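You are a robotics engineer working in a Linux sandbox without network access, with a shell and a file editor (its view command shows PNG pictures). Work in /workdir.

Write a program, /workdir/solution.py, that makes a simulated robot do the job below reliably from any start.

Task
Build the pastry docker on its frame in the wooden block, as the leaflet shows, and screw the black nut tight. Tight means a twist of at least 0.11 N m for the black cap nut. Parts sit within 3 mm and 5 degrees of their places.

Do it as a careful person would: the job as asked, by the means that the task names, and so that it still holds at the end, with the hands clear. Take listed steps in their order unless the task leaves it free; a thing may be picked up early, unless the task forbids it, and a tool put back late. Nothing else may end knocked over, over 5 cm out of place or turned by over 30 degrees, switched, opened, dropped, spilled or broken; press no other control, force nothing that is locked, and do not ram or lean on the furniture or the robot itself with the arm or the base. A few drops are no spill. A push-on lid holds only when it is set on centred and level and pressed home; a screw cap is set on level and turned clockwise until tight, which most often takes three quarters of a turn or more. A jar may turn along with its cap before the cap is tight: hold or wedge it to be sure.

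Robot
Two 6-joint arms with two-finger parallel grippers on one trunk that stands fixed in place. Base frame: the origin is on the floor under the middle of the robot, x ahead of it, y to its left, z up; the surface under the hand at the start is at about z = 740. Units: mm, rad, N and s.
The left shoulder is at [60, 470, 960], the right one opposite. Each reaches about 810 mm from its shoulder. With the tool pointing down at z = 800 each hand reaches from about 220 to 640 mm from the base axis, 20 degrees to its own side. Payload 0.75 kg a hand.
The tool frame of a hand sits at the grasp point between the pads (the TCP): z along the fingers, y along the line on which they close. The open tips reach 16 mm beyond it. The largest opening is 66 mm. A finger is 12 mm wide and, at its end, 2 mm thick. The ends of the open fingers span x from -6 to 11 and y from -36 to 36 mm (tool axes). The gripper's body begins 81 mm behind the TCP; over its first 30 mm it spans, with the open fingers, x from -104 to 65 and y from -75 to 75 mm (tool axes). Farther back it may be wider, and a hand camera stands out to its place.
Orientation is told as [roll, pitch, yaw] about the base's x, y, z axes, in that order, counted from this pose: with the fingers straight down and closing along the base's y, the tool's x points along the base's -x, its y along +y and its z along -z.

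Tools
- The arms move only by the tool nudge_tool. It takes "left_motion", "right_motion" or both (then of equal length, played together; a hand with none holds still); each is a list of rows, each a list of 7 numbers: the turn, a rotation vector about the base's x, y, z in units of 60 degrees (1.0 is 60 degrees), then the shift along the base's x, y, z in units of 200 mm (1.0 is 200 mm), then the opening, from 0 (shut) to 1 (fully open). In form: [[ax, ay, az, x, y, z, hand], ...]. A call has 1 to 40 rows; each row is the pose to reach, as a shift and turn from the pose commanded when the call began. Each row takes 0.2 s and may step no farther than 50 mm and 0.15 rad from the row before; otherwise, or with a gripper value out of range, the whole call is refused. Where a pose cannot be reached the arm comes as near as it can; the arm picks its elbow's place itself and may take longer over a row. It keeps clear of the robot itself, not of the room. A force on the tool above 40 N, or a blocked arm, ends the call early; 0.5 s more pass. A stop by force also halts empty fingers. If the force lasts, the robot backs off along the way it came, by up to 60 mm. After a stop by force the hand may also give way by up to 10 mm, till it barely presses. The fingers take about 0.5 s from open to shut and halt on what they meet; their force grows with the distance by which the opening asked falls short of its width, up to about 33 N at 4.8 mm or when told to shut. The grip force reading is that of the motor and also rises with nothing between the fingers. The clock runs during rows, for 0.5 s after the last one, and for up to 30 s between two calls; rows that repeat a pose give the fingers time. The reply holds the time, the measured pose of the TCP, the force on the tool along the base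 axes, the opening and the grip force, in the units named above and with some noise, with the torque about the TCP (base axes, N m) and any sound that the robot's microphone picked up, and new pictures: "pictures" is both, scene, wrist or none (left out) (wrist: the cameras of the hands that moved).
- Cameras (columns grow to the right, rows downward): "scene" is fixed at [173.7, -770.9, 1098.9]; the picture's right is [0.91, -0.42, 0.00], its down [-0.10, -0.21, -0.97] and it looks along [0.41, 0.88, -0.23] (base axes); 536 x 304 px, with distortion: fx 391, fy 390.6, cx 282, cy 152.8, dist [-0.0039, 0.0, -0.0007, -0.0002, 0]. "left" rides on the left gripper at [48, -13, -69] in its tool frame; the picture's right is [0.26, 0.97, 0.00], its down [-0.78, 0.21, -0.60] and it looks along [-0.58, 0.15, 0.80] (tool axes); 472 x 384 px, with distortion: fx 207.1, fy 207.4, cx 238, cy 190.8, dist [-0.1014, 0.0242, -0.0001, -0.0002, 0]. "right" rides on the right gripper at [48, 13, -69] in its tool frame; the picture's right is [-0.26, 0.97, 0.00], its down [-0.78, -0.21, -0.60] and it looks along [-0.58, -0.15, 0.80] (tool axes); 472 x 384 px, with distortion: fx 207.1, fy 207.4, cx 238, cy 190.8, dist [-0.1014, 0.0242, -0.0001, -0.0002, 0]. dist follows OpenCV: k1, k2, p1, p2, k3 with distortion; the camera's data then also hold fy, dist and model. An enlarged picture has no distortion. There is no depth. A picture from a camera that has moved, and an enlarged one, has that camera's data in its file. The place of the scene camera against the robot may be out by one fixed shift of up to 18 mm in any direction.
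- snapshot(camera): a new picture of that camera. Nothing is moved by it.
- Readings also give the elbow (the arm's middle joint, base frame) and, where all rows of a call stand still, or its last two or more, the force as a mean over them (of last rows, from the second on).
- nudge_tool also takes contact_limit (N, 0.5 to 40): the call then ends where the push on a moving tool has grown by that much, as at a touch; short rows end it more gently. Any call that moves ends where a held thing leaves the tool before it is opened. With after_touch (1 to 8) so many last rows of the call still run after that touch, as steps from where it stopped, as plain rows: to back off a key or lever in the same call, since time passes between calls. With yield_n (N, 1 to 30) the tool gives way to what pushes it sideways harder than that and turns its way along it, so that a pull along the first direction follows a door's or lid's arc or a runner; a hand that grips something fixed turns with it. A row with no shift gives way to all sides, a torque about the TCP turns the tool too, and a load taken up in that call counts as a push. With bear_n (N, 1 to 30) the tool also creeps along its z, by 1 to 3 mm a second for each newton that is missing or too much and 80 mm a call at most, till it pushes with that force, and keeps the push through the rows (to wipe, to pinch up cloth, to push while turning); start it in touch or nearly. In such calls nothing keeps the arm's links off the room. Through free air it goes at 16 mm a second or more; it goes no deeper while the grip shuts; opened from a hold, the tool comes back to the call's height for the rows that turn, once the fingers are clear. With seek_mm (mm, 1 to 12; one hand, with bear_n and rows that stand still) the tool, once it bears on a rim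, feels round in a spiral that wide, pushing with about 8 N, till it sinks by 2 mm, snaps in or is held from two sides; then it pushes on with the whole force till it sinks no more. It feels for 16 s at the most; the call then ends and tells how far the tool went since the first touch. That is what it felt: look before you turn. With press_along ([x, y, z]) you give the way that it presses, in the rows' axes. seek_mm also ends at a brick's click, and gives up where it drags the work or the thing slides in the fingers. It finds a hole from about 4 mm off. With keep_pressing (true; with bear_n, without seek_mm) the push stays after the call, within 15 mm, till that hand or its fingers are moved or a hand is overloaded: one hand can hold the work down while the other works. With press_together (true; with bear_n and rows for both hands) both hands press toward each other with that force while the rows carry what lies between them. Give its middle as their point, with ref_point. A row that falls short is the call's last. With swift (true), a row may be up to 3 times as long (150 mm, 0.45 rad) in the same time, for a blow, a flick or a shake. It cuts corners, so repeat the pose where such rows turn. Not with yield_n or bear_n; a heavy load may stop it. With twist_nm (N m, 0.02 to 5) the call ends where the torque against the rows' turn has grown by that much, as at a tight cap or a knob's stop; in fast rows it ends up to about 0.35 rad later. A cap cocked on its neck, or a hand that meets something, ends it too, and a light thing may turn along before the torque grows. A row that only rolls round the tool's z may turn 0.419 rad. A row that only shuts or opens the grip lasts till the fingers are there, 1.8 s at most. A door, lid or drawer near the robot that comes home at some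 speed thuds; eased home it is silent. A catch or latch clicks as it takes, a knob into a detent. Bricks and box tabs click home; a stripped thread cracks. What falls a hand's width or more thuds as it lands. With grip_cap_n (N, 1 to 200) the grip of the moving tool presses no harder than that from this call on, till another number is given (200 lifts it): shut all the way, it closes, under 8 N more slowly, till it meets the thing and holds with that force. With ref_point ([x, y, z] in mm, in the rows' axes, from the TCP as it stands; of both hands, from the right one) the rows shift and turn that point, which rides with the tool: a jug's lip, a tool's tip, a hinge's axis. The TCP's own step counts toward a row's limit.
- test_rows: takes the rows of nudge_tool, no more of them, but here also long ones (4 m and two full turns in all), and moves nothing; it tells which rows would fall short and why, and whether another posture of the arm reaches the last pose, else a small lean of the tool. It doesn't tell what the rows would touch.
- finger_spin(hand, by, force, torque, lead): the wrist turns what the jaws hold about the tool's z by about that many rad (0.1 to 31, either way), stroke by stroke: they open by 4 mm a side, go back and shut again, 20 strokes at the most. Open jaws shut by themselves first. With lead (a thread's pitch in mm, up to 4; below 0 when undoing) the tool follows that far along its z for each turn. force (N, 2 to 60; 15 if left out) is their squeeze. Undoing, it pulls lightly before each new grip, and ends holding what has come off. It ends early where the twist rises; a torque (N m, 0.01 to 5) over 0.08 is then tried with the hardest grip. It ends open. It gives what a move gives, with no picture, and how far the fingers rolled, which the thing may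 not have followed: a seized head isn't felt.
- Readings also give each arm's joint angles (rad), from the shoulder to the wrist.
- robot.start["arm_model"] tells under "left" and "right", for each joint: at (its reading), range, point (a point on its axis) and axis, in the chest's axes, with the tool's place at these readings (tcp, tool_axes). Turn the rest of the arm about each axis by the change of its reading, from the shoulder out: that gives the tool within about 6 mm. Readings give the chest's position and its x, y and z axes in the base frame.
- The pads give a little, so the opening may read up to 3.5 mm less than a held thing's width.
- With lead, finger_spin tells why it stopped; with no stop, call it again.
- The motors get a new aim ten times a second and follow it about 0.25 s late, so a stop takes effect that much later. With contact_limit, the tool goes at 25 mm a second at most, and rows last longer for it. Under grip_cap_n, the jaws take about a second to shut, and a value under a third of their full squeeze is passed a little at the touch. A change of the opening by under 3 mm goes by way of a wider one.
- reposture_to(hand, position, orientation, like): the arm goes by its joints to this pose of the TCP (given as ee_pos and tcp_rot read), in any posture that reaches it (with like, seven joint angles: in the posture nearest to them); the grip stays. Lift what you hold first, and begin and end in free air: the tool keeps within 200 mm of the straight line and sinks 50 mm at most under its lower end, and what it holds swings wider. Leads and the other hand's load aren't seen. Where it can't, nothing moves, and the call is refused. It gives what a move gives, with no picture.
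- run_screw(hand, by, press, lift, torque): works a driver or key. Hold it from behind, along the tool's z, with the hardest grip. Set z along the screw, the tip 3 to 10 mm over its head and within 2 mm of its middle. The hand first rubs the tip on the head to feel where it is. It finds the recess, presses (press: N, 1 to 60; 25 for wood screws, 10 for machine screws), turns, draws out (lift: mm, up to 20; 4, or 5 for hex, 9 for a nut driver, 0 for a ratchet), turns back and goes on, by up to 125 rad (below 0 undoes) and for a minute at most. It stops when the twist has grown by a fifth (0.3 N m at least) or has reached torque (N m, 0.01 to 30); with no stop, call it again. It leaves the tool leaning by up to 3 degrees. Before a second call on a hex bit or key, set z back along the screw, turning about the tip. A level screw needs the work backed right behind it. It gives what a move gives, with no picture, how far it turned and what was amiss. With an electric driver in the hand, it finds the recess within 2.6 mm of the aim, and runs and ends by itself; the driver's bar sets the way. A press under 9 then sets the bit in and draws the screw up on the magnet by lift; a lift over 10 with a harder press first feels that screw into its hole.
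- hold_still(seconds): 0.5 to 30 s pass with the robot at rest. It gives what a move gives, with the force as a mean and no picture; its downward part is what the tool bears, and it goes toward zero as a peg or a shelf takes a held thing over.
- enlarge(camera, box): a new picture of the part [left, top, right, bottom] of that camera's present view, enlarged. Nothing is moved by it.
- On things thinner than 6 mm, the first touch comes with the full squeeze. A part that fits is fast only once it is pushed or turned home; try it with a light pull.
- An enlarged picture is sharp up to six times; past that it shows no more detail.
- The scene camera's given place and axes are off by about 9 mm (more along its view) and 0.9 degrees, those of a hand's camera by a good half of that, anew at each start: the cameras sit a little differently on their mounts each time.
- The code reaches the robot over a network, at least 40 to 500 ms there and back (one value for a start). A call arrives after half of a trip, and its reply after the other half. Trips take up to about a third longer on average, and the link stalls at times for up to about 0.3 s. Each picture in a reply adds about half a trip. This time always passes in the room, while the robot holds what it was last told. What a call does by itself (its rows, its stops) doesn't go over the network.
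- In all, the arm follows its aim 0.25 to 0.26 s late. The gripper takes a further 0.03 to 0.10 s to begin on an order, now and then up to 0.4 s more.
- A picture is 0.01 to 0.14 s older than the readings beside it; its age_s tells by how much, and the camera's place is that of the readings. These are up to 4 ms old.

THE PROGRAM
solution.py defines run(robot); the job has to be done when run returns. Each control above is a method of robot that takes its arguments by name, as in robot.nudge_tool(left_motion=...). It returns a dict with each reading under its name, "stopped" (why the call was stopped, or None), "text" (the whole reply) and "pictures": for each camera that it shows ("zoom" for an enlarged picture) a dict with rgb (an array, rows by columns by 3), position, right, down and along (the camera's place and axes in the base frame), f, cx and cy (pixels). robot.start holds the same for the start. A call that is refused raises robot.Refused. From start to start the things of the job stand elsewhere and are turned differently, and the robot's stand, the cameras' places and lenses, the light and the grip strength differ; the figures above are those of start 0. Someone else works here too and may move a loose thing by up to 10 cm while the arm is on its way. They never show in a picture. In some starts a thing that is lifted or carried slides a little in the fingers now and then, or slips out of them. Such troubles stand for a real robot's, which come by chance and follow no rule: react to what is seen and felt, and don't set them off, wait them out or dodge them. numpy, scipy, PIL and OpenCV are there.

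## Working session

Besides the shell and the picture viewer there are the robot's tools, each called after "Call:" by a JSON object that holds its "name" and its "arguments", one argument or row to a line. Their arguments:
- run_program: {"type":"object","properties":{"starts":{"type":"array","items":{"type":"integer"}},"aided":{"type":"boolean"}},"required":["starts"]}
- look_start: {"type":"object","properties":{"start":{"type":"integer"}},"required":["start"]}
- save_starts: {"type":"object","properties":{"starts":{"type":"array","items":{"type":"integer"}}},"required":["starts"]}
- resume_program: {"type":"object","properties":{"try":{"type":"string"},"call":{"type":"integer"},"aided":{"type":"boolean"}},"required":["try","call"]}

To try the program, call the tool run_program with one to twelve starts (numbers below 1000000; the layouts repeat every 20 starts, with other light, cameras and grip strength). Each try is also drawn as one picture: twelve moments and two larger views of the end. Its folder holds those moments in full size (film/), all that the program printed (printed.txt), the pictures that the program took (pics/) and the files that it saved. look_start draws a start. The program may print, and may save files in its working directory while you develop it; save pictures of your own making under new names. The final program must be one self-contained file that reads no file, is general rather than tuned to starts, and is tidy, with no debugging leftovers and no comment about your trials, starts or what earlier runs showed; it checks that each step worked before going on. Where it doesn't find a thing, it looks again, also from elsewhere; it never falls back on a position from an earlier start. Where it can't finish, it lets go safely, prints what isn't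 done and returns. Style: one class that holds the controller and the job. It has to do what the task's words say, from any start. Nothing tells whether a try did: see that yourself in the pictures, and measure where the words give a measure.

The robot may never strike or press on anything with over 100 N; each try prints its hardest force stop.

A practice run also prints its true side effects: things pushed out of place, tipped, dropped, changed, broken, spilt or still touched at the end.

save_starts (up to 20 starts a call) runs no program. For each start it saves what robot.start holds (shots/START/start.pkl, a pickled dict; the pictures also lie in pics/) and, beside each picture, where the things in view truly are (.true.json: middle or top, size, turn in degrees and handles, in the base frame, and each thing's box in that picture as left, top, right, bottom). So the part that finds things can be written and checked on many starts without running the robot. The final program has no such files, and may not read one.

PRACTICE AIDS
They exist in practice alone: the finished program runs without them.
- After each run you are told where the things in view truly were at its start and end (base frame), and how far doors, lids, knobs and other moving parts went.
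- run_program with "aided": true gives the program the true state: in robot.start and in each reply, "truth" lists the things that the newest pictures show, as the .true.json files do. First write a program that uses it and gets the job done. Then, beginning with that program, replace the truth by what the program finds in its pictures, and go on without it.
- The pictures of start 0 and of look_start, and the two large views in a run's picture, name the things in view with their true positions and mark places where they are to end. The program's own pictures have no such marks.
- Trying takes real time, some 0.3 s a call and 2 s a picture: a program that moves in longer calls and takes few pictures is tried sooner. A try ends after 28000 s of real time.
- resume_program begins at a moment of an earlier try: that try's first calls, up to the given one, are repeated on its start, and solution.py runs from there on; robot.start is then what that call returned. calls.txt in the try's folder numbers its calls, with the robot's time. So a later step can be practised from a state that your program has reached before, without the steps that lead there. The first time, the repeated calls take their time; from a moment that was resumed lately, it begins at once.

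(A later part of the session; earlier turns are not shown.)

```bash
cd /workdir && cat src/4_job.py
```

```text
    # ---- getting about

    def axle(self):
        """Points along the axle, from its tip down."""
        return self.tip.frame[:3, 3] - np.outer(np.linspace(0, AXLE_LENGTH, 10), UP)

    def spine(self):
        """Points along the frame at the handle's height, from the axle to the handle's end."""
        way = np.r_[self.handle[:2] - self.tip.frame[:2, 3], 0]
        return self.handle + np.outer(np.linspace(-1, 0.5, 12), way)

    def to_frame(self, points):
        """The shortest way, seen from above, from any of the points to the docker's frame."""
        ways = (self.spine() - np.reshape(points, (-1, 1, 3)))[..., :2].reshape(-1, 2)
        return ways[np.linalg.norm(ways, axis=1).argmin()]

    def obstacles(self, place):
        """Points on the frame, its wheels and its block, and on the robot's stand beside a place."""
        tip = self.tip.frame[:3, 3]
        rims = [tip + arc(WIDTH["wheel"] / 2, 5 - self.seat(level), np.arange(12) * PITCH)[0]
                for level in range(0, self.level, 2)]
        block = pose([*tip[:2], TABLE_Z + BLOCK_HEIGHT], turn(UP * spin_to(tip, self.handle)))
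        stand = np.mgrid[0:1, -100:101:15, -70:1:35].reshape(3, -1).T + [STAND_X, place[1], STAND_TOP]
        return np.concatenate([self.axle(), self.spine() + 10 * UP, *rims, stand,
                               carry(block, np.mgrid[-40:171:14, -50:51:10, 0:1].reshape(3, -1).T)])

    def room(self, arm, goal):
        """How far the gripper stays from all obstacles at a pose; less if it has to lean far."""
        goal = within_reach(arm, goal)
        points = carry(inverse(goal), self.obstacles(goal[:3, 3]))[:, None]
        outside = np.maximum(BODY[:, 0] - points, points - BODY[:, 1]).max(2)
        return min(outside.min(), 2 * (FAR_LEAN - tilt_of(goal[:3, :3] @ TOOL_DOWN)) / DEG)

    def with_room(self, arm, goals, kind):
        """Tells at which of the poses the gripper has room enough, or else the most."""
        rooms = np.array([self.room(arm, goal) for goal in goals])
        if rooms.max() < -13 or self.near_frame(goals[0][:3, 3], 20):
            raise RuntimeError(f"a {kind} lies under the frame or too far behind it, where the hand has no room")
        return rooms > min(rooms.max(), 8) - 3

    def near_frame(self, points, margin):
        return self.tip is None or np.linalg.norm(self.to_frame(points)) < margin

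    def travel(self, arm, goal):
        """Takes the hand to a pose, low and round the frame or else over it, once the other arm is parked."""
        if self.working not in (None, arm):
            self.park(self.working)
        self.working = arm
        start = self.hand(arm)
        straight = np.linspace(start[:3, 3], goal[:3, 3], 21)
        if np.linalg.norm(straight[-1, :2] - straight[0, :2]) < 15:
            return self.glide(arm, goal)
        shares = np.linspace(0, 1, 21)
        bows = [straight - np.outer(np.sin(np.pi * shares), [depth, 0, 0]) for depth in (0, 30, 60, 90, 120)]
        line = next((bow for bow in bows if not self.near_frame(bow, 105)), straight)
        way = [shifted(start, UP * max(0, self.safe_height(line[0]) - line[0, 2]))]
        for point, share in zip(line[2::2], shares[2::2]):
            height = max(point[2], self.safe_height(line[np.abs(shares - share) < 0.16]))
            way.append(pose([*point[:2], height], between(start, goal, share)[:3, :3]))
        if way[1][2, 3] > way[0][2, 3] and self.near_frame(line[0], 110):
            way[0][2, 3] = way[1][2, 3]
        return self.glide(arm, *way, goal, pace=32)

    def safe_height(self, points):
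        """The height at which a hand passes clear of everything at these points."""
        if self.tip is None:
            return TABLE_Z + 80
        return self.tip.frame[2, 3] + 30 if self.near_frame(points, 105) else self.tip.frame[2, 3] - AXLE_LENGTH + 5

    def around(self, arm, reach, heading, height):
        """A point at a reach from the arm's shoulder; the heading counts toward the other arm."""
        heading *= -np.sign(arm.shoulder[1])
        return np.array([*(arm.shoulder[:2] + reach * np.array([np.cos(heading), np.sin(heading)])), height])

    def reaches(self, arm, point, limit=REACH):
        limit = min(limit, WRIST_REACH - 50) if by_stand(point) else limit
        return point[0] > STAND_X - 10 and np.linalg.norm(point[:2] - arm.shoulder[:2]) < limit

    def park(self, arm):
        """Draws a hand back to its own side, out of the way."""
        place = self.around(arm, 300, 20 * DEG, TABLE_Z + 190)
        self.working = arm
        self.travel(arm, pose(place, leaning(self.heading_to(arm, place), 0)))
        self.working = None

    # ---- finding things

    def survey_points(self, arm):
        """Points of the table from whose pictures all that an arm reaches is seen."""
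        return [self.around(arm, reach, heading * DEG, TABLE_Z) for reach, heading in
                ((560, 25), (560, 57), (380, 45), (400, 10), (600, 3), (660, 40), (660, 20), (710, 30),
                 (420, 65), (200, 20))]

    def scan(self, arm, point, distance):
        """Takes a wide picture toward a point and notes the parts that it seems to show."""
        goal = self.viewpoint(arm, point, distance)
        while goal[2, 3] < self.safe_height(goal[:3, 3]):
            goal = shifted(goal, -10 * goal[:3, 2])
        self.travel(arm, goal)
        view = self.look(arm)
        fresh = [SimpleNamespace(kind=kind, frame=pose(place), sightings=[])
                 for kind in WIDTH for place in spot_parts(view, kind)
                 if self.reaches(arm, place, FAR_REACH)
                 and not self.on_frame(view, place) and not self.is_rejected(kind, place)]
        self.spotted = fresh + [old for old in self.spotted if np.linalg.norm(old.frame[:2, 3] - point[:2]) > 50 and
                                all(new.kind != old.kind or np.linalg.norm(gap(new.frame, old.frame)[:2]) > 45
                                    for new in fresh)]
        self.note("scan", [(part.kind, part.frame[:2, 3].round().tolist()) for part in fresh])
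        return view, sorted(fresh, key=lambda part: np.linalg.norm(part.frame[:2, 3] - point[:2]))

    def is_rejected(self, kind, place):
        """Whether a closer look has already shown that no part of that kind lies at a place."""
        return any(kind == other and np.linalg.norm(place - spot) < 20 for other, spot in self.rejected)

    def on_frame(self, view, place):
        """Whether what is seen toward a place is the stack on the axle."""
        if self.tip is None:
            return False
        return np.linalg.norm(np.cross(self.axle() - place, unit(place - view.frame[:3, 3])), axis=1).min() < 18

    def learn_arm(self, arm):
        """Calibrates an arm and its camera on a wheel, seen from several sides."""
        camera_found, noted = False, self.spotted
        for point in self.survey_points(arm):
            self.travel(arm, self.viewpoint(arm, point, 260))
            camera_found = camera_found or self.find_camera(arm)
            if not camera_found:
                continue
            for wheel in [part for part in self.scan(arm, point, 260)[1] if part.kind == "wheel"][:3]:
                if self.reaches(arm, wheel.frame[:3, 3]) and self.circle(arm, wheel):
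                    arm.calibrated, self.spotted = True, noted
                    self.scan(arm, point, 280)
                    return
                arm.things = []
        raise RuntimeError(f"the {arm.name} arm found no wheel to calibrate on")

    def circle(self, arm, wheel):
        """Measures a wheel from several sides. Tells whether it was seen from all of them."""
        if not self.sight(arm, wheel, 20):
            return False
        for distance, side, lean in ((190, 0, 18), (150, 35, 22), (150, -35, 22), (145, 0, 8), (150, 0, 30)):
            self.glide(arm, self.viewpoint(arm, wheel.frame[:3, 3], distance, side * DEG, lean * DEG))
            if not self.sight(arm, wheel, 20):
                return False
        return True

    def find_axle(self):
        """Finds the frame by its handle, then the axle at one end of it. The arm that reaches it builds."""
        self.tip = None
        for outlooks in (((690, 45), (640, 55)), ((690, 25), (690, 65), (520, 55), (520, 25), (660, 5))):
            for arm in (self.builder, self.helper):
                for reach, heading in outlooks:
                    point = self.around(arm, reach, heading * DEG, TABLE_Z + HANDLE_HEIGHT)
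                    view = self.scan(arm, point, 260)[0]
                    for middle, _, way in patches(view, "handle", point[2], (14, 45), (75, 125))[:1]:
                        for place in middle + UP * 47 + np.outer((115, -115), way):
                            if self.reaches(arm, place) and self.confirm_axle(arm, place):
                                self.handle = middle
                                self.builder, self.helper = arm, self.arms[arm is self.arms[0]]
                                return
        raise RuntimeError("the frame's axle was not found")

    def landmark(self):
        """The top wheel on the axle, or else its collar, and how far below the tip that is."""
        return ("wheel", self.seat((self.level - 1) // 2 * 2)) if self.level else ("collar", self.seat(0))

    def confirm_axle(self, arm, place):
        """Looks for the axle's landmark, and from there for its tip."""
        kind, depth = self.landmark()
        self.glide(arm, self.viewpoint(arm, place, 165))
        foot = self.measure(arm, kind, any_spin(kind, pose(place - UP * depth)), 35)
        if foot is None:
            return False
        tip = SimpleNamespace(kind="tip", frame=pose(self.placed(arm, foot)[:3, 3] + UP * depth), sightings=[])
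        if self.sight(arm, tip, 8) or self.sight(arm, tip, 20):
            self.tip = tip
        return self.tip is not None

    def find(self, kind):
        """Gives an arm and a part of that kind that it has just measured. Near parts and the builder's go first."""
        sweep = [(arm, point) for arm in (self.builder, self.helper) for point in self.survey_points(arm)]
        left_to_scan = [(arm, point, distance) for distance in (280, 220) for arm, point in sweep]
        if self.astray:
            self.scan(self.working or self.builder, self.free_spot(), 280)
            self.astray = False
        for _ in range(60):
            places = [part.frame[:3, 3] for part in self.spotted if part.kind == kind]
            noted = [(arm, place) for arm in self.arms for place in places if self.reaches(arm, place, FAR_REACH)]
            if noted:
                arm, place = min(noted, key=lambda entry: self.effort(*entry))
                for part in self.scan(arm, place, 190)[1]:
                    if part.kind == kind and np.linalg.norm(part.frame[:2, 3] - place[:2]) < 50:
                        self.spotted = [other for other in self.spotted if other is not part]
                        if kind != "wheel" and self.lies_askew(arm, part) or self.sight(arm, part, 14) \
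                                or kind == "wheel" and self.lies_askew(arm, part):
                            return arm, part
                        self.rejected.append((kind, part.frame[:3, 3]))
            elif left_to_scan:
                if len(left_to_scan) == len(sweep):
                    self.rejected = []
                self.scan(*left_to_scan.pop(0))
        raise RuntimeError(f"no {kind} was found within reach")

    def effort(self, arm, place):
        """Ranks how hard it is to fetch a part from a place with an arm."""
        return not self.reaches(arm, place), arm is self.helper, np.linalg.norm(place - self.hand(arm)[:3, 3])

    def lies_askew(self, arm, part):
        """Whether a part is seen to lie on its side or its dome, or a wheel to lean. If so, its pose is noted."""
        place = part.frame[:3, 3]
        view = self.look(arm, place + UP * 8, WIDTH[part.kind] / 2 + 18)
        frame, score = max((locate(view, part.kind, guesses, 12, (20, 0.15 if part.kind == "wheel" else 0.03))
                            for guesses in resting_poses(part.kind, place, view.frame[:3, 3])), key=lambda fit: fit[1])
        self.seen(view, part.kind, frame, score)
        askew = score > GOOD_FIT["fallen"] and (part.kind == "wheel" or tilt_of(frame) > FALLEN)
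        if askew:
            part.frame = frame
        return askew

    # ---- handling parts

    def grasp_heading(self, arm, part):
        """The fingers' heading for a part: along its slope if it leans, else facing the frame if that is near."""
        place, heading = part.frame[:3, 3], self.heading_to(arm, part.frame[:3, 3])
        if tilt_of(part.frame) > 6 * DEG:
            return heading + np.clip(wrapped(spin_to((0, 0), part.frame[:3, 2]) - heading, np.pi), -1, 1)
        if self.near_frame(place, 95):
            return heading + np.clip(wrapped(spin_to((0, 0), self.to_frame(place)) - heading, 2 * np.pi), -1, 1)
        return heading

    def grasp_pose(self, arm, part, heading, narrow):
        """Where the hand takes a part, with its fingers about along a heading.

        On a wheel they meet two opposite spikes, or a nearer pair for a narrow grip, which needs less room and reach."""
        lean = usual_lean(part.frame[:3, 3])
        beyond = (1.0 if part.kind == "nut" else 3.0) * lean / LEAN
        if part.kind == "wheel":
            heading += wrapped(spin_of(part.frame) - heading, PITCH / 2 if narrow else PITCH)
        if narrow:
            beyond -= WIDTH["wheel"] / 2 * np.cos(2 * PITCH - abs(wrapped(spin_of(part.frame) - heading, PITCH)))
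        offset = swing(UP, part.frame[:3, 2]) @ turn(UP * heading) @ [beyond, 0, GRIP_HEIGHT[part.kind]]
        grasp = reaching(arm, part.frame[:3, 3] + offset, heading, lean)
        return shifted(grasp, UP * 5 * (np.cos(LEAN) + grasp[2, 2]))

    def pick(self, arm, part, heading, narrow):
        """Grips a part and lifts it. Gives its pose in the hand, or None."""
        arm.opening = min(FULL_OPENING, WIDTH[part.kind] + 22)
        grasp = self.grasp_pose(arm, part, heading, narrow)
        self.travel(arm, shifted(grasp, UP * 40))
        self.glide(arm, shifted(grasp, UP * (20 if narrow else 7)))
        if not self.sight(arm, part, 5):
            return None
        grasp = self.grasp_pose(arm, part, heading, narrow)
        if narrow:
            arm.opening = 12 + np.sqrt(WIDTH["wheel"] ** 2 - 4 * (np.hypot(*gap(grasp, part.frame)[:2]) + 3) ** 2)
        self.settle(arm, grasp, (1.6, 1.2), 4)
        if np.abs(gap(self.hand(arm), grasp)[:3]).max() > 3.5:
            return None
        held = inverse(self.hand(arm)) @ part.frame
        held[1, 3] = 0
        self.set_opening(arm, 0)
        self.glide(arm, shifted(self.hand(arm), UP * 25), free=False)
        return self.check_held(arm, part.kind, held)

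    def check_held(self, arm, kind, held, askew=10 * DEG):
        """Measures where a part sits in the fingers, between which it may have swung. None if gone or askew."""
< truncated lines 268-343 >
...)[:3]).max()
            if miss < 4:
                break
        if miss > 12:
            return self.set_down(arm, part.kind)
        self.set_opening(arm, 0)
        self.glide(arm, shifted(self.hand(arm), UP * 35), free=False)
        goal = pose(spot + UP * (WIDTH[part.kind] / 2 + 4), leaning(0, last * DEG))
        if self.holding(arm) and not self.travel(arm, shifted(goal, UP * 35)):
            self.settle(arm, goal, (8.0, 3.0), 2)
        self.release(arm, part.kind, self.hand(arm)[2, 3] + 45)
        self.expect_below(arm, part.kind)

    def fetch(self, kind):
        """Ends with a part of that kind squarely in the builder's hand. Gives its pose there."""
        misses = 0
        for _ in range(16):
            if self.knocks > 3:
                raise RuntimeError(f"something keeps blocking the way to a {kind}")
            arm, part = self.find(kind)
            if tilt_of(part.frame) > FALLEN:
                self.tip_up(arm, part)
                continue
            narrow = kind == "wheel" and (misses % 3 == 2 or not self.reaches(arm, part.frame[:3, 3]))
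            headings = self.grasp_heading(arm, part) + DEG * np.array([0, 0, 15, -15, 30, -30, 45, -45, 60, -60])
            goals = [self.grasp_pose(arm, part, heading, narrow) for heading in headings]
            headings = headings[self.with_room(arm, goals, kind)]
            held = self.pick(arm, part, headings[misses % len(headings)], narrow)
            if held is not None and arm is self.builder and not narrow:
                return held
            misses = 0 if self.holding(arm) else misses + 1
            self.set_down(arm, kind)
        raise RuntimeError(f"a {kind} could not be picked up")

    # ---- stacking

    @staticmethod
    def seat(level):
        """How far below the tip the underside of the part at that level belongs."""
        return AXLE_LENGTH - 10.0 * level

    def axle_heading(self, kind):
        """The fingers' heading at the axle: clear of the frame's bend, or for the nut where its first stroke begins."""
        tip = self.tip.frame[:3, 3]
        heading = self.heading_to(self.builder, tip)
        if kind == "nut":
            return heading + 15 * DEG
        return heading + np.clip(wrapped(spin_to(tip, self.handle) - heading, np.pi), -20 * DEG, 20 * DEG)

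    def over_tip(self, held, height):
        """The hand pose that has the held part upright at a height above the tip."""
        place = self.tip.frame[:3, 3] + UP * height
        return self.holding_at(held, place, self.axle_heading(ORDER[self.level]))

    def from_tip(self, held):
        """The way from the axle's tip to the held part."""
        return (self.hand(self.builder) @ held)[:3, 3] - self.tip.frame[:3, 3]

    def sight_tip(self):
        """Measures the tip anew. Tells whether it was there.

        The tip is too small to tell its distance well, so its height is taken from the top wheel."""
        arm, (kind, depth) = self.builder, self.landmark()
        self.tip.sightings, height = [], self.tip.frame[2, 3]
        if not (self.sight(arm, self.tip, 6) or self.sight(arm, self.tip, 25)):
            return False
        if kind == "wheel":
            tip, eye = self.tip.frame[:3, 3], self.camera(arm)[:3, 3]
            found = self.measure(arm, kind, any_spin(kind, pose(tip - UP * depth)), 6)
            if found and abs(self.placed(arm, found)[2, 3] + depth - height) < 8:
                height = self.placed(arm, found)[2, 3] + depth
            self.note("tip rise", self.level, float(height - tip[2]), bool(found))
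            self.tip.frame = shifted(self.tip.frame, (eye - tip) * (height - tip[2]) / (eye - tip)[2])
        return True

    def line_up(self, kind, held, touched):
        """Measures the tip and the held part from one pose. Gives the part's pose in the hand, or None.

        A part that has touched the axle may hang on it, and is not carried off to look for the frame."""
        arm = self.builder
        self.travel(arm, self.over_tip(held, 40))
        if not self.holding(arm) or self.sight_tip() or touched:
            return self.check_held(arm, kind, held)
        self.set_down(arm, kind)
        self.find_axle()
        return None

    def hover(self, held):
        """Brings the held part to just above the tip, centred."""
        self.glide(self.builder, self.over_tip(held, 10))
        for _ in range(5):
            self.glide(self.builder, self.over_tip(held, 3.5), pace=4)
            way = self.from_tip(held)
            if np.hypot(*way[:2]) < 0.9 or way[2] < -1:
                break

    def slip_on(self, held, enough):
        """Lowers the held part lightly on the tip. Tells whether it sank by enough."""
        self.hover(held)
        miss = np.zeros(3)
        for depth in (5, 9):
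            self.glide(self.builder, shifted(self.over_tip(held, -depth), -miss), pace=3, free=False)
            way = self.from_tip(held)
            if way[2] < -enough:
                return True
            miss[:2] = way[:2]
        return False

    def thread(self, kind, held):
        """Puts the held part on the axle, lowers it to its seat and lets go. Tells whether it got there."""
        arm = self.builder
        for attempt in range(8):
            held = self.line_up(kind, held, attempt > 0)
            if held is None:
                break
            if self.slip_on(held, 3.5):
                self.glide(arm, self.over_tip(held, -13), pace=6, free=False)
                seen = self.check_held(arm, kind, held, 22 * DEG)
                if seen is not None and np.hypot(*self.from_tip(seen)[:2]) < 5.5 and self.from_tip(seen)[2] < -6:
                    held = shifted(held, carry(seen, 5 * UP) - carry(held, 5 * UP))
                    self.glide(arm, self.over_tip(held, 1 - self.seat(self.level)), pace=10, free=False)
                    self.release(arm, kind, self.tip.frame[2, 3] + 30)
                    return True
        return False

    def seated(self, kind, depth):
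        """Whether a part of that kind is seen on the axle, that far below the tip."""
        arm, place = self.builder, self.tip.frame[:3, 3] - UP * depth
        for side in (0, 25, -25):
            if side or np.linalg.norm(gap(self.hand(arm), self.tip.frame)[:2]) > 15:
                heading = self.axle_heading("wheel") + side * DEG
                self.travel(arm, pose(self.tip.frame[:3, 3] + UP * 30, leaning(heading, LEAN)))
            found = self.measure(arm, kind, any_spin(kind, pose(place)), 5, (4, 0.02))
            if found:
                miss = self.placed(arm, found)[:3, 3] - place
                if np.hypot(*miss[:2]) < 8 and abs(miss[2]) < 4.5:
                    return True
        return False

    def lost_at_axle(self, kind):
        """Frees the builder's hand after a failure. Tells whether the part had left it over the axle."""
        arm = self.builder
        lost = not self.holding(arm) and np.linalg.norm(gap(self.hand(arm), self.tip.frame)[:2]) < 20
        self.set_down(arm, kind)
        return lost

    def stack(self, kind):
        """Puts the next wheel or spacer on the axle and sees that it sits at its place."""
        for _ in range(6):
            threaded = self.thread(kind, self.fetch(kind))
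            if (threaded or self.lost_at_axle(kind)) and self.seated(kind, self.seat(self.level)):
                return
            if threaded:
                raise RuntimeError(f"a {kind} went on the axle but is not seen at its place")
        raise RuntimeError(f"a {kind} would not go on the axle")

    # ---- the nut

    def nut_grasp(self, place, side):
        """The hand pose on the nut, swung about the axle by side (counterclockwise from above).

        The arm does not reach the axle with its fingers upright, so the leaning hand swings round it."""
        heading = self.heading_to(self.builder, place) + side
        return pose(place + turn(UP * heading) @ [3.0, 0, 5.5], leaning(heading, STROKE_LEAN))

    def nut_is_on(self, held):
        """Whether the held nut has sunk over the tip, or else proves to have caught its thread higher up.

        That is tried by a slight lift. Unless the top wheel is seen to stay behind, the hand goes back down."""
        arm, (kind, depth) = self.builder, self.landmark()
        seen, start = self.check_held(arm, "nut", held, 20 * DEG), self.hand(arm)
        way = self.from_tip(held if seen is None else seen)
        if not self.holding(arm) or way[2] < -2.2 and np.hypot(*way[:2]) < 5:
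            return self.holding(arm)
        for lift in (7, 10, 13):
            self.glide(arm, shifted(start, UP * lift), pace=4, free=False)
            if gap(start, self.hand(arm))[2] > 6:
                break
        place = self.tip.frame[:3, 3] - UP * depth
        found = self.measure(arm, kind, any_spin(kind, pose(place + UP * 3)), 8, (6, 0.02), in_view=0.8)
        caught = found is None or np.linalg.norm(self.placed(arm, found)[:3, 3] - place) > 3.3
        self.note("pull", gap(start, self.hand(arm))[:3], found and self.placed(arm, found)[:3, 3] - place)
        if caught:
            self.glide(arm, start, pace=4, free=False)
        return caught

    def start_nut(self, held):
        """Sets the held nut on the tip and gives it a first stroke under a light push. Tells whether it is on."""
        arm = self.builder
        for attempt in range(8):
            held = self.line_up("nut", held, attempt > 0)
            if held is None:
                break
            if (self.slip_on(held, 2.0) or self.nut_is_on(held)) and self.holding(arm):
                place = self.tip.frame[:3, 3] - UP * (NUT_SET_ON + 4)
                self.glide(arm, self.holding_at(held, place, self.axle_heading("nut") - 45 * DEG), pace=14, free=False)
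                if self.nut_is_on(held):
                    return True
        return False

    def regrip_nut(self, place, side, force):
        """Opens, swings back to a side, measures the nut and grips it. Gives its place, or None if it is gone."""
        arm = self.builder
        for back_off in (0, 10, 25, 10):
            self.set_opening(arm, WIDTH["nut"] + 14)
            self.glide(arm, shifted(self.nut_grasp(place, side), UP * back_off), pace=33)
            found = self.measure(arm, "nut", [pose(place)], 5, (6, 0.01))
            miss = self.placed(arm, found)[:3, 3] - place if found else None
            if miss is None or np.hypot(*miss[:2]) > 12 or abs(miss[2]) > 5:
                continue
            place = place + miss
            if np.abs(gap(self.hand(arm), self.nut_grasp(place, side))[:3]).max() > 2.5:
                self.settle(arm, self.nut_grasp(place, side), (2.0, 2.0), 3)
            self.note("nut from tip", place - self.tip.frame[:3, 3])
            if abs(self.set_opening(arm, 0, grip_cap_n=force) - WIDTH["nut"]) < 4:
                self.tip.frame[:2, 3] = place[:2]
                return place
        return None

    def twist(self):
        """The clockwise twist that the builder's motors read."""
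        self.note("twist", self.reading[self.builder.name + "_torque"], self.reading[self.builder.name + "_wrist_force"])
        return self.reading[self.builder.name + "_torque"][2]

    def tighten(self, place, idle):
        """Turns the gripped nut on by small steps. Gives the twist that it bears beyond the idle reading."""
        twists = [0.0]
        for side in np.arange(17, -14, -3) * DEG:
            if self.glide(self.builder, self.nut_grasp(place, side), pace=5, free=False):
                break
            twists.append(self.twist() - idle)
            if twists[-1] > AIMED_TWIST and twists[-2] > TIGHT or min(twists[-5:]) > 1.3 * TIGHT:
                return np.mean(twists[-2:])
        return 0.0

    def screw(self):
        """Turns the nut down stroke by stroke until it is tight. Tells whether it stayed on the axle."""
        arm, place = self.builder, self.tip.frame[:3, 3] - UP * NUT_SET_ON
        idle, resisted = [0.0], False
        for stroke in range(40):
            place = self.regrip_nut(place, 20 * DEG if resisted else STROKE, 200 if resisted else 20)
            if place is None:
                return False
            if resisted:
                twist, resisted = self.tighten(place, np.median(idle)), False
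                if twist > TIGHT:
                    print(f"The nut bears a twist of {twist:.2f} N m.")
                    return True
            else:
                end = shifted(self.nut_grasp(place, -STROKE), -UP * (2 if stroke < 3 else 0))
                resisted = self.glide(arm, end, pace=33, free=False, twist_nm=0.13)
                if not resisted:
                    idle.append(self.twist())
                    resisted = idle[-1] > np.median(idle) + TIGHT or stroke > 28
        raise RuntimeError("the nut does not get tight")

    def fit_nut(self):
        """Puts the nut on, screws it tight and sees that it is home."""
        arm = self.builder
        for _ in range(5):
            if self.start_nut(self.fetch("nut")) or self.lost_at_axle("nut") and self.seated("nut", NUT_SET_ON):
                tight = self.screw()
                self.release(arm, "nut", self.tip.frame[2, 3] + 30)
                if tight and self.seated("nut", NUT_HOME):
                    return
                if tight:
                    raise RuntimeError("the nut is tight but not seen at its place")
            self.set_opening(arm, FULL_OPENING, grip_cap_n=200)
        raise RuntimeError("the nut would not go on the axle")

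    # ---- the job

    def build(self):
        for arm in self.arms:
            self.regain_aim(arm)
        for arm in (self.helper, self.builder):
            self.learn_arm(arm)
        self.find_axle()
        for kind in ORDER:
            if kind == "nut":
                self.fit_nut()
            else:
                self.stack(kind)
            self.level += 1
            self.note("=== LEVEL", self.level)

    def clear_away(self):
        """Lets go of whatever is held, safely, and takes the hand away from the work."""
        arm = self.working
        if arm is None:
            return
        kind = ORDER[min(self.level, len(ORDER) - 1)]
        if self.holding(arm) and self.near_frame(self.hand(arm)[:3, 3], 12) and \
                self.hand(arm)[2, 3] < self.tip.frame[2, 3] + 6:
            self.release(arm, kind, self.tip.frame[2, 3] + 30)
        elif self.holding(arm):
            self.set_down(arm, kind)
        self.park(arm)

    def run(self):
        try:
            self.build()
            print("The docker is built and its nut is tight.")
        except Exception as trouble:
            print(f"Not done: {trouble}. Still to fit: {', '.join(ORDER[self.level:])}.")
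        try:
            self.clear_away()
        except self.robot.Refused as trouble:
            print(f"Not done: the hand could not be taken clear ({trouble}).")
```

```bash
cd /workdir && sed -n 262,350p src/4_job.py
```

```text
        self.set_opening(arm, 0)
        self.glide(arm, shifted(self.hand(arm), UP * 25), free=False)
        return self.check_held(arm, part.kind, held)

    def check_held(self, arm, kind, held, askew=10 * DEG):
        """Measures where a part sits in the fingers, between which it may have swung. None if gone or askew."""
        if not self.holding(arm):
            return None
        guesses = [self.hand(arm) @ pose(held[:3, 3], turn([0, pivot * DEG, 0]) @ held[:3, :3])
                   for pivot in ((0, -8, 8, -16, 16, -26, 26) if kind == "wheel" else (0, -8, 8))]
        found = self.measure(arm, kind, guesses, 6, (6, 0.1 if kind == "wheel" else 0.04))
        if found is None:
            return None
        held = inverse(self.hand(arm, found[0])) @ self.placed(arm, found)
        self.note("held", held[:3, 3], "axis", held[:3, 2], "width", self.reading[arm.name + "_grip_width"])
        return held if tilt_of(pose(0, leaning(0, LEAN)) @ held) < askew else None

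    @staticmethod
    def holding_at(held, place, heading):
        """The hand pose that has the held part upright at a place, with the fingers along a heading."""
        axes = leaning(heading, LEAN)
        axes = swing(axes @ held[:3, 2], UP) @ axes
        return pose(place - axes @ held[:3, 3], axes)

    def release(self, arm, kind, height):
        """Lets a part go and lifts the hand straight up to a height."""
        self.set_opening(arm, WIDTH[kind] + 16)
        self.glide(arm, shifted(self.hand(arm), UP * max(0, height - self.hand(arm)[2, 3])), free=False)
        arm.opening = FULL_OPENING

    def free_spot(self):
        """A place on the table that both arms reach and where no part has been seen."""
        middle = (self.builder.shoulder + self.helper.shoulder) / 2
        spots = [np.array([middle[0] + 305, middle[1] + side, TABLE_Z]) for side in (0, 75, -75)]
        return max(spots, key=lambda spot: min([70] + [np.linalg.norm(part.frame[:2, 3] - spot[:2])
                                                       for part in self.spotted]))

    def expect_below(self, arm, kind):
        """Notes that a part which has left the hand is to be looked for under it."""
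        place = np.array([*self.hand(arm)[:2, 3], TABLE_Z])
        self.spotted.append(SimpleNamespace(kind=kind, frame=pose(place)))
        self.rejected = [entry for entry in self.rejected if np.linalg.norm(entry[1] - place) > 80]

    def set_down(self, arm, kind):
        """Sets whatever the hand holds on the table between the arms, leaning as it does now, and opens it."""
        spot, lean = self.free_spot(), np.arcsin(-self.hand(arm)[2, 0])
        goal = reaching(arm, spot + UP * GRIP_HEIGHT[kind], self.heading_to(arm, spot), lean)
        if self.holding(arm):
            self.travel(arm, shifted(goal, UP * 30))
        for depth in (3, 8, 13):
            if not self.holding(arm):
                break
            self.glide(arm, shifted(goal, -UP * depth), pace=6, free=False)
            self.note("set down", gap(goal, self.hand(arm))[:3])
            if gap(goal, self.hand(arm))[2] > 3 - depth:
                break
        self.release(arm, kind, max(TABLE_Z + 50, self.hand(arm)[2, 3] + 20))
        self.expect_below(arm, kind)

    def tip_up(self, arm, part):
        """Takes a fallen part across its axis, and tips it toward upright by the hand's lean as it sets it down.

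        The hand has room for the whole turn only at the free spot, so a part may need several goes."""
        middle, axis, spot = carry(part.frame, UP * HEIGHT[part.kind] / 2), part.frame[:3, 2], self.free_spot()
        heading, at_spot = self.heading_to(arm, middle), np.linalg.norm(middle - spot) < 90
        if axis[2] < -0.7:
            heading, first, last = heading - at_spot * np.sign(arm.shoulder[1]) * 80 * DEG, -22, 58
        else:
            heading += wrapped(spin_to((0, 0), axis) - heading, np.pi)
            first, last = (0, 58) if np.cos(spin_to((0, 0), axis) - heading) > 0 else (42, -15)
        axes = leaning(heading, first * DEG)
        if not at_spot:
            headings = heading + np.array([0, 0.5, -0.5]) * np.pi
            goals = [reaching(arm, middle, heading, usual_lean(middle)) for heading in headings]
            best = self.with_room(arm, goals, part.kind).argmax()
            heading, axes = headings[best], goals[best][:3, :3]
        arm.opening = min(FULL_OPENING, WIDTH[part.kind] + 22)
        for short in (0, 6):
            grasp = pose(middle + 3 * axes[:, 2] - turn(UP * heading) @ [short, 0, 0], axes)
            self.travel(arm, shifted(grasp, UP * 45))
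            self.settle(arm, grasp, (2.0, 2.0), 3)
            miss = np.abs(gap(self.hand(arm), grasp)[:3]).max()
            if miss < 4:
                break
        if miss > 12:
            return self.set_down(arm, part.kind)
        self.set_opening(arm, 0)
        self.glide(arm, shifted(self.hand(arm), UP * 35), free=False)
        goal = pose(spot + UP * (WIDTH[part.kind] / 2 + 4), leaning(0, last * DEG))
```

```bash
cd /workdir && cat src/1_geom.py src/3_ctrl.py
```

```text
"""Builds the pastry docker: wheels and spacers in turn onto the axle, then the cap nut, screwed tight.

The arms are soft and their readings are off by several degrees, so all fine work is measured with
the hand cameras: outlines of the parts are fitted to enlarged pictures, and the same fits calibrate
the arms as the job goes on. Lengths are in mm, angles in rad.
"""
from types import SimpleNamespace

import cv2
import numpy as np
from scipy.ndimage import map_coordinates, maximum_filter
from scipy.optimize import least_squares
from scipy.spatial.transform import Rotation

DEG = np.pi / 180
UP = np.array([0.0, 0.0, 1.0])
TOOL_DOWN = np.diag([-1.0, 1.0, -1.0])
TABLE_Z = 740.0

# The leaflet's order, and the parts' measures. A part's origin is the middle of its underside.
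ORDER = ("wheel", "spacer", "wheel", "spacer", "wheel", "spacer", "wheel", "nut")
WIDTH = {"wheel": 51.0, "spacer": 19.0, "nut": 26.0}
HEIGHT = {"wheel": 10.0, "spacer": 10.0, "nut": 17.0}
GRIP_HEIGHT = {"wheel": 3.0, "spacer": 3.8, "nut": 6.0}
GOOD_FIT = {"wheel": 0.38, "spacer": 0.38, "nut": 0.48, "tip": 0.52, "collar": 0.55, "fingers": 0.6,
            "fallen": 0.5}
PITCH = 30 * DEG
FALLEN = 45 * DEG
AXLE_LENGTH = 81.5
HANDLE_HEIGHT, BLOCK_HEIGHT = 78.0, 28.0

# The nut: how far below the tip its underside lies when set on and when home, the swing of the hand
# to each side in a stroke, and the twists (N m) that it must have and that are aimed at.
NUT_SET_ON, NUT_HOME = 3.5, 9.5
STROKE = 50 * DEG
STROKE_LEAN = 31 * DEG
TIGHT, AIMED_TWIST = 0.11, 0.23

# Weights of red, green and blue that make a part brighter than whatever lies behind it.
TINT = {"wheel": (-0.75, 0.0, 1.0), "spacer": (0.7, -1.0, 0.0), "nut": (-0.6, -0.6, 0.3),
        "collar": (-0.9, 0.0, 1.0), "tip": (-0.9, 0.0, 1.0), "fingers": (-0.5, -0.3, 0.0)}

# The arms: the joints that move, how far friction holds each behind its aim, and where the fingers end.
JOINTS = [0, 1, 3, 4, 5, 6]
FRICTION = np.array([0.0046, 0.0135, 0.007, 0.0025, 0.003, 0.005])
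FINGERTIPS = np.array([3.4, 0.0, 16.0])
FULL_OPENING = 66.0
ARM_LENGTH, WRIST_REACH, WRIST_BEND = 606.0, 584.0, 0.17

# The fingers' usual lean and how far from the shoulder they work with it; then the same at full stretch.
LEAN, REACH = 24 * DEG, 675.0
FAR_LEAN, FAR_REACH = 49 * DEG, 770.0

# The front and top of the robot's stand. Close to it the fingers lean the other way, to keep the hand off it.
STAND_X, STAND_TOP, STAND_LEAN = 170.0, 835.0, -20 * DEG

# The gripper's wide rail, its core and its open fingers, each as two corners of a box, from the fingers' ends.
BODY = np.array([[[-40, -75, -130], [35, 75, -90]], [[-100, -35, -300], [50, 35, -90]],
                 [[-14, -45, -40], [10, 45, -10]]])


# ---------------------------------------------------------------------------------------- geometry

def turn(vector):
    return cv2.Rodrigues(np.array(vector, float))[0]


def turn_of(matrix):
    return Rotation.from_matrix(matrix).as_rotvec()


def unit(vector):
    return vector / np.maximum(np.linalg.norm(vector, axis=-1, keepdims=True), 1e-9)


def swing(start, end):
    """The shortest turn that takes one direction into another."""
    axis = np.cross(start, end)
    return turn(unit(axis) * np.arctan2(np.linalg.norm(axis), np.dot(start, end)))


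def pose(position, axes=np.eye(3)):
    matrix = np.eye(4)
    matrix[:3, :3], matrix[:3, 3] = axes, position
    return matrix


def inverse(frame):
    return pose(-frame[:3, :3].T @ frame[:3, 3], frame[:3, :3].T)


def carry(frame, points):
    return np.asarray(points, float) @ frame[:3, :3].T + frame[:3, 3]


def shifted(frame, shift):
    return pose(frame[:3, 3] + shift, frame[:3, :3])


def gap(start, end):
    """Shift and turn from one pose to another, along the base's axes."""
    return np.r_[end[:3, 3] - start[:3, 3], turn_of(end[:3, :3] @ start[:3, :3].T)]


def spin_of(frame):
    """How far a pose is turned about the vertical."""
    level = swing(frame[:3, 2], UP) @ frame[:3, 0]
    return np.arctan2(level[1], level[0])


def spin_to(start, end):
    return np.arctan2(end[1] - start[1], end[0] - start[0])


def wrapped(angle, period):
    return (angle + period / 2) % period - period / 2


def tilt_of(frame):
    return np.arccos(np.clip(frame[2, 2], -1, 1))


def between(start, end, share):
    """The pose at that share of the way from one pose to another."""
    change = gap(start, end) * share
    return pose(start[:3, 3] + change[:3], turn(change[3:]) @ start[:3, :3])


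def leaning(heading, lean):
    """Tool axes with the jaws level and the fingers leaning out along a heading."""
    return turn(UP * heading) @ turn([0, -lean, 0]) @ TOOL_DOWN


def chain(arm, joints):
    """The pose of the fingertips at these joint angles, and how it changes with each joint."""
    frame, axes, points = np.eye(4), [], []
    for axis, point, angle in zip(arm.axes, arm.points, joints - arm.home_joints):
        axes.append(frame[:3, :3] @ axis)
        points.append(carry(frame, point))
        rotation = turn(axis * angle)
        frame = frame @ pose(point - rotation @ point, rotation)
    frame, axes = frame @ arm.home, np.array(axes)
    return frame, np.r_[np.cross(axes, frame[:3, 3] - points).T, axes.T]


def within_reach(arm, goal):
    """The goal, with the fingers leaning out if the wrist would not get there, or back if it would come straight."""
    for _ in range(90):
        wrist = carry(goal, arm.wrist) - arm.shoulder
        stretch, outward = np.linalg.norm(wrist), unit(np.cross(wrist, UP))
        forearm = turn(-outward * np.arccos(min(stretch / ARM_LENGTH, 1))) @ unit(wrist)
        if stretch < WRIST_REACH and np.linalg.norm(np.cross(goal[:3, 2], forearm)) > WRIST_BEND:
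            break
        goal = pose(goal[:3, 3], turn(outward * (0.5 if stretch > WRIST_REACH else -0.5) * DEG) @ goal[:3, :3])
    return goal


def by_stand(place):
    return place[0] < STAND_X + 130


def usual_lean(place):
    return STAND_LEAN if by_stand(place) else LEAN


def reaching(arm, place, heading, least_lean):
    """The hand pose at a place with the jaws level, leaning out along a heading as far as the wrist's reach asks.

    Low down, the end of the shoulder's range shortens that reach."""
    for lean in np.arange(least_lean, 65 * DEG, 0.5 * DEG):
        goal = pose(place, leaning(heading, lean))
        wrist = carry(goal, arm.wrist) - arm.shoulder
        if np.linalg.norm(wrist) < min(WRIST_REACH, ARM_LENGTH - 2 + 0.32 * wrist[2]):
            break
    return goal


def solve_joints(arm, goal, joints):
    """Joint angles near the given ones that bring the fingertips to a pose, the elbow kept bent."""
    scale = np.repeat([1.0, 200.0], 3)
    for _ in range(40):
        frame, slopes = chain(arm, joints)
        miss, slopes = gap(frame, goal) * scale, slopes * scale[:, None]
        if np.linalg.norm(miss) < 0.01:
            break
        step = np.linalg.solve(slopes.T @ slopes + 4 * np.eye(6), slopes.T @ miss)
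        joints = joints + step * min(1.0, 0.25 / np.abs(step).max())
        joints[2] = max(joints[2], 0.25)
    return joints


# ------------------------------------------------------------------------------------------- robot

class Docker:
    """The controller and the job. Hand poses are those of the point between the fingers' ends."""

    def __init__(self, robot):
        self.robot = robot
        self.reading = robot.start
        self.arms = [self.new_arm(name) for name in ("left", "right")]
        self.builder, self.helper = self.arms
        self.working = None
        self.spotted, self.rejected, self.astray = [], [], False
        self.tip = self.handle = None
        self.level = self.knocks = 0

    # ---- arms

    def new_arm(self, name):
        """The model of an arm and its camera, not yet calibrated."""
        start = self.robot.start
        model, lens = start["arm_model"][name], start["pictures"][name]
        chest = pose(start["chest position"], np.array(start["chest axes"]).T)
        tool = pose(model["tcp"], Rotation.from_matrix(np.array(model["tool_axes"]).T).as_matrix())
        arm = SimpleNamespace(
            name=name, lens=lens, home=chest @ tool @ pose(FINGERTIPS), home_joints=np.array(model["at"])[JOINTS],
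            points=carry(chest, model["point"])[JOINTS], axes=unit(np.array(model["axis"])[JOINTS] @ chest[:3, :3].T),
            offsets=np.zeros(6), camera_twist=np.zeros(3), things=[], calibrated=False,
            aim=None, push=np.zeros(6), extra_lag=np.zeros((2, 6)), opening=FULL_OPENING)
        arm.shoulder, arm.joints = arm.points[1], arm.home_joints
        arm.wrist = carry(inverse(arm.home), arm.points[4])
        arm.nominal_mount = inverse(self.read_pose(arm)) @ self.camera_pose(lens)
        arm.mount = arm.nominal_mount
        return arm

    def read_pose(self, arm):
        axes = Rotation.from_euler("xyz", self.reading[arm.name + "_tcp_rot"]).as_matrix() @ TOOL_DOWN
        return pose(self.reading[arm.name + "_ee_pos"], axes) @ pose(FINGERTIPS)

    def take(self, reading):
        """Keeps a reply as the present state of the arms."""
        self.reading = reading
        for arm in self.arms:
            arm.joints = solve_joints(arm, self.read_pose(arm), np.array(reading[arm.name + "_joint angles"])[JOINTS])

    def hand(self, arm, joints=None):
        """Where the hand truly is, as far as the calibration tells."""
        return chain(arm, (arm.joints if joints is None else joints) + arm.offsets)[0]

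    def heading_to(self, arm, point):
        """The fingers' usual heading at a point: away from the shoulder, or square to the stand."""
        return 0.0 if by_stand(point) else spin_to(arm.shoulder, point)

    def lag(self, arm, joints, push):
        """How far each joint's aim has to lead it: by its sag, and by its friction the way it is pushed."""
        reach = np.linalg.norm((chain(arm, joints)[0][:3, 3] - arm.shoulder)[:2])
        sag = np.array([0, -3.8e-5 * reach, -0.010, 0, -0.001, 0])
        return sag + push * FRICTION + (arm.extra_lag[0] * (1 - push) + arm.extra_lag[1] * (1 + push)) / 2

    def regain_aim(self, arm):
        """Gives the arm a known aim at its present place; all rows are counted from the aim."""
        arm.push = np.zeros(6)
        arm.aim = chain(arm, arm.joints + self.lag(arm, arm.joints, arm.push))[0] @ pose(-FINGERTIPS)
        angles = Rotation.from_matrix(arm.aim[:3, :3] @ TOOL_DOWN).as_euler("xyz")
        self.take(self.robot.reposture_to(hand=arm.name, position=arm.aim[:3, 3].tolist(), orientation=angles.tolist(),
                                          like=list(self.reading[arm.name + "_joint angles"])))

    def send(self, arm, aims, **options):
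        """Plays tool aims as rows. Tells whether they ended early."""
        for first in range(0, len(aims), 40):
            batch, rows = aims[first:first + 40], []
            for aim in batch:
                change = gap(arm.aim, aim)
                rows.append([*(change[3:] / (60 * DEG)), *(change[:3] / 200), arm.opening / FULL_OPENING])
            self.take(self.robot.nudge_tool(**{arm.name + "_motion": np.array(rows).tolist()}, **options))
            arm.aim = batch[-1]
            self.astray |= arm.opening == 0 and not self.holding(arm)
            self.knocks += any(word in str(self.reading["stopped"]) for word in ("force on the tool", "blocked"))
            strayed = np.linalg.norm(gap(self.read_pose(arm), arm.aim @ pose(FINGERTIPS))[:3]) > 40
            if self.reading["stopped"] or strayed or "out of reach" in self.reading["text"]:
                self.regain_aim(arm)
                return True
        return False

    def glide(self, arm, *goals, pace=26.0, free=True, **options):
        """Moves the hand along straight lines through the goals, at about pace mm a row.

        Each joint's aim leads it by its lag. In free air, what is then missed improves the lags."""
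        if arm.opening == 0 and not self.holding(arm):
            self.set_opening(arm, FULL_OPENING)
        start, path = self.hand(arm), []
        for goal in goals:
            change = gap(start, goal)
            count = int(max(np.linalg.norm(change[:3]), 250 * np.linalg.norm(change[3:])) / pace) + 1
            path += [between(start, goal, k / count) for k in range(1, count + 1)]
            start = goal
        last = path[-2] if len(path) > 1 else self.hand(arm)
        path[-1:] = [between(last, start, share) for share in (0.65, 0.92, 1.0)]
        joints, aims = arm.joints, [arm.aim]
        for step in path:
            wanted = solve_joints(arm, within_reach(arm, step), joints + arm.offsets) - arm.offsets
            arm.push, joints = np.clip(arm.push + (wanted - joints) / 0.0005, -1, 1), wanted
            aim = chain(arm, joints + self.lag(arm, joints, arm.push))[0] @ pose(-FINGERTIPS)
            count = int((np.linalg.norm(gap(aims[-1], aim).reshape(2, 3), axis=1) / (48, 0.14)).max()) + 1
            aims += [between(aims[-1], aim, k / count) for k in range(1, count + 1)]
        stopped = self.send(arm, aims[1:], **options)
        if free and not stopped:
            shares = np.array([1 - arm.push, 1 + arm.push]) / 2
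            arm.extra_lag = np.clip(arm.extra_lag + 0.2 * shares * (joints - arm.joints), -0.015, 0.015)
        return stopped

    def settle(self, arm, goal, within, tries=5):
        """Glides to a pose and corrects until the hand is within (across, in height) mm of it."""
        for _ in range(tries):
            if self.glide(arm, goal):
                break
            miss = gap(self.hand(arm), goal)
            self.note("settle", miss[:3], miss[3:] / DEG)
            if np.hypot(miss[0], miss[1]) < within[0] and abs(miss[2]) < within[1]:
                return True
        return False

    def holding(self, arm):
        """Whether the shut fingers hold a part, and not nothing or the thin axle."""
        return arm.opening == 0 and self.reading[arm.name + "_grip_width"] > 7

    def set_opening(self, arm, opening, **options):
        """Opens or shuts the fingers. Gives the width that they come to."""
        arm.opening = float(np.clip(opening, 0, FULL_OPENING))
        self.send(arm, [arm.aim] * 2, **options)
        return self.reading[arm.name + "_grip_width"]

    # ---- cameras

    @staticmethod
    def camera_pose(picture):
        axes = np.c_[picture["right"], picture["down"], picture["along"]]
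        return pose(picture["position"], Rotation.from_matrix(axes).as_matrix())

    def camera(self, arm, joints=None):
        return self.hand(arm, joints) @ pose(0, turn(arm.camera_twist)) @ arm.mount

    def as_view(self, arm, picture, joints):
        bend = picture.get("dist", (0.0, 0.0))
        return SimpleNamespace(rgb=np.float32(picture["rgb"]), frame=self.camera(arm, joints), joints=joints,
                               f=picture["f"], centre=np.array([picture["cx"], picture["cy"]]), k1=bend[0], k2=bend[1])

    def look(self, arm, point=None, radius=None):
        """A picture of the hand's camera: all of it, or enlarged to show radius mm around a point."""
        if point is None:
            picture = self.robot.snapshot(camera=arm.name)["pictures"][arm.name]
        else:
            whole = self.as_view(arm, arm.lens, arm.joints)
            size = np.array(whole.rgb.shape[1::-1])
            pixels = project(whole, point + radius * np.r_[whole.frame[:3, :2].T, -whole.frame[:3, :2].T])
            half = size * np.clip((np.ptp(pixels, axis=0) / size).max(), 1 / 6, 0.9) / 2
            middle = np.clip(project(whole, point), half, size - half)
            box = np.r_[middle - half, middle + half].round().astype(int).tolist()
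            picture = self.robot.enlarge(camera=arm.name, box=box)["pictures"]["zoom"]
        read = self.camera_pose(picture) @ inverse(arm.nominal_mount)
        return self.as_view(arm, picture, solve_joints(arm, read, arm.joints))

    def find_camera(self, arm):
        """Measures how the camera sits on its mount, by the open fingers that it sees."""
        hand = self.hand(arm)
        view = self.look(arm, hand[:3, 3], 45)
        fingers, score = locate(view, "fingers", [hand], 14, (20, 0.002))
        self.seen(view, "fingers", fingers, score)
        if score > GOOD_FIT["fingers"]:
            arm.mount = shifted(arm.mount, -carry(inverse(hand), fingers[:3, 3]))
        return score > GOOD_FIT["fingers"]

    def viewpoint(self, arm, point, distance, side=0.0, lean=None):
        """A hand pose from which the camera sees a point at that distance, clear of the fingers."""
        axes = leaning(self.heading_to(arm, point) + side, usual_lean(point) if lean is None else lean)
        sight_line = distance * unit(np.array([-0.25, -arm.mount[1, 3] / distance, 1]))
        return pose(point - axes @ (arm.mount[:3, 3] + sight_line), axes)

    def note(self, *words):
        pass

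    def seen(self, view, kind, frame, score):
        pass

    def measure(self, arm, kind, guesses, slack, spread=(20, 0.01), in_view=1.0):
        """Enlarges a thing near its guessed poses. Gives the joint angles and its pose before the camera, or None."""
        middle = carry(guesses[0], [0, 0, HEIGHT.get(kind, -10) / 2])
        view = self.look(arm, middle, WIDTH.get(kind, 18) / 2 + slack + 4)
        frame, score = locate(view, kind, guesses, slack, spread)
        self.seen(view, kind, frame, score)
        return (view.joints, inverse(view.frame) @ frame) if score > in_view * GOOD_FIT[kind] else None

    def placed(self, arm, found):
        """The pose in the room of what was measured."""
        return self.camera(arm, found[0]) @ found[1]

    def sight(self, arm, thing, slack):
        """Measures a resting thing anew and lets that improve the calibration. Tells whether it was there."""
        spread = (20, 0.15 if thing.kind == "wheel" else 0.01)
        guesses = [thing.frame] if thing.sightings and slack < 8 else any_spin(thing.kind, thing.frame)
        found = self.measure(arm, thing.kind, guesses, slack, spread)
        if found is None:
            return False
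        frame = self.placed(arm, found)
        if arm.calibrated and np.linalg.norm(gap(thing.frame, frame)[:3]) > 4:
            thing.sightings = []
        if not arm.calibrated or tilt_of(frame) < 2 * DEG:
            if not thing.sightings:
                arm.things.append(SimpleNamespace(kind=thing.kind, sightings=thing.sightings))
            thing.sightings.append(found)
            if thing.kind == "wheel" or len(thing.sightings) > 1:
                self.calibrate(arm)
        thing.frame = self.placed(arm, found)
        return True

    def calibrate(self, arm):
        """Fits the joints' offsets and the camera's twist so that things seen stay put and wheels lie level."""
        usual = DEG * np.array([0.1, 2, 2, 4, 4, 4, 0.5, 0.5, 0.5])

        def misses(values):
            arm.offsets, arm.camera_twist = values[:6], values[6:]
            found = [values / usual]
            for thing in arm.things:
                frames = np.array([self.placed(arm, found) for found in thing.sightings])
                if len(frames) > 1:
                    found.append((frames[:, :3, 3] - frames[:, :3, 3].mean(0)) / (0.35, 0.35, 0.5))
                if len(frames) and thing.kind == "wheel":
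                    spins = wrapped(np.array([spin_of(frame) - spin_of(frames[0]) for frame in frames]), PITCH)
                    found += [frames[:, :2, 2] / (0.15 * DEG), (spins - spins.mean()) / (0.25 * DEG)]
            return np.concatenate([np.ravel(miss) for miss in found])

        fit = least_squares(misses, np.r_[arm.offsets, arm.camera_twist], x_scale=usual, loss="soft_l1",
                            f_scale=2.0, ftol=1e-3, max_nfev=25)
        arm.offsets, arm.camera_twist = fit.x[:6], fit.x[6:]
        self.note("calibration", fit.x / DEG, "rms", float(np.sqrt(np.mean(fit.fun ** 2))))
```

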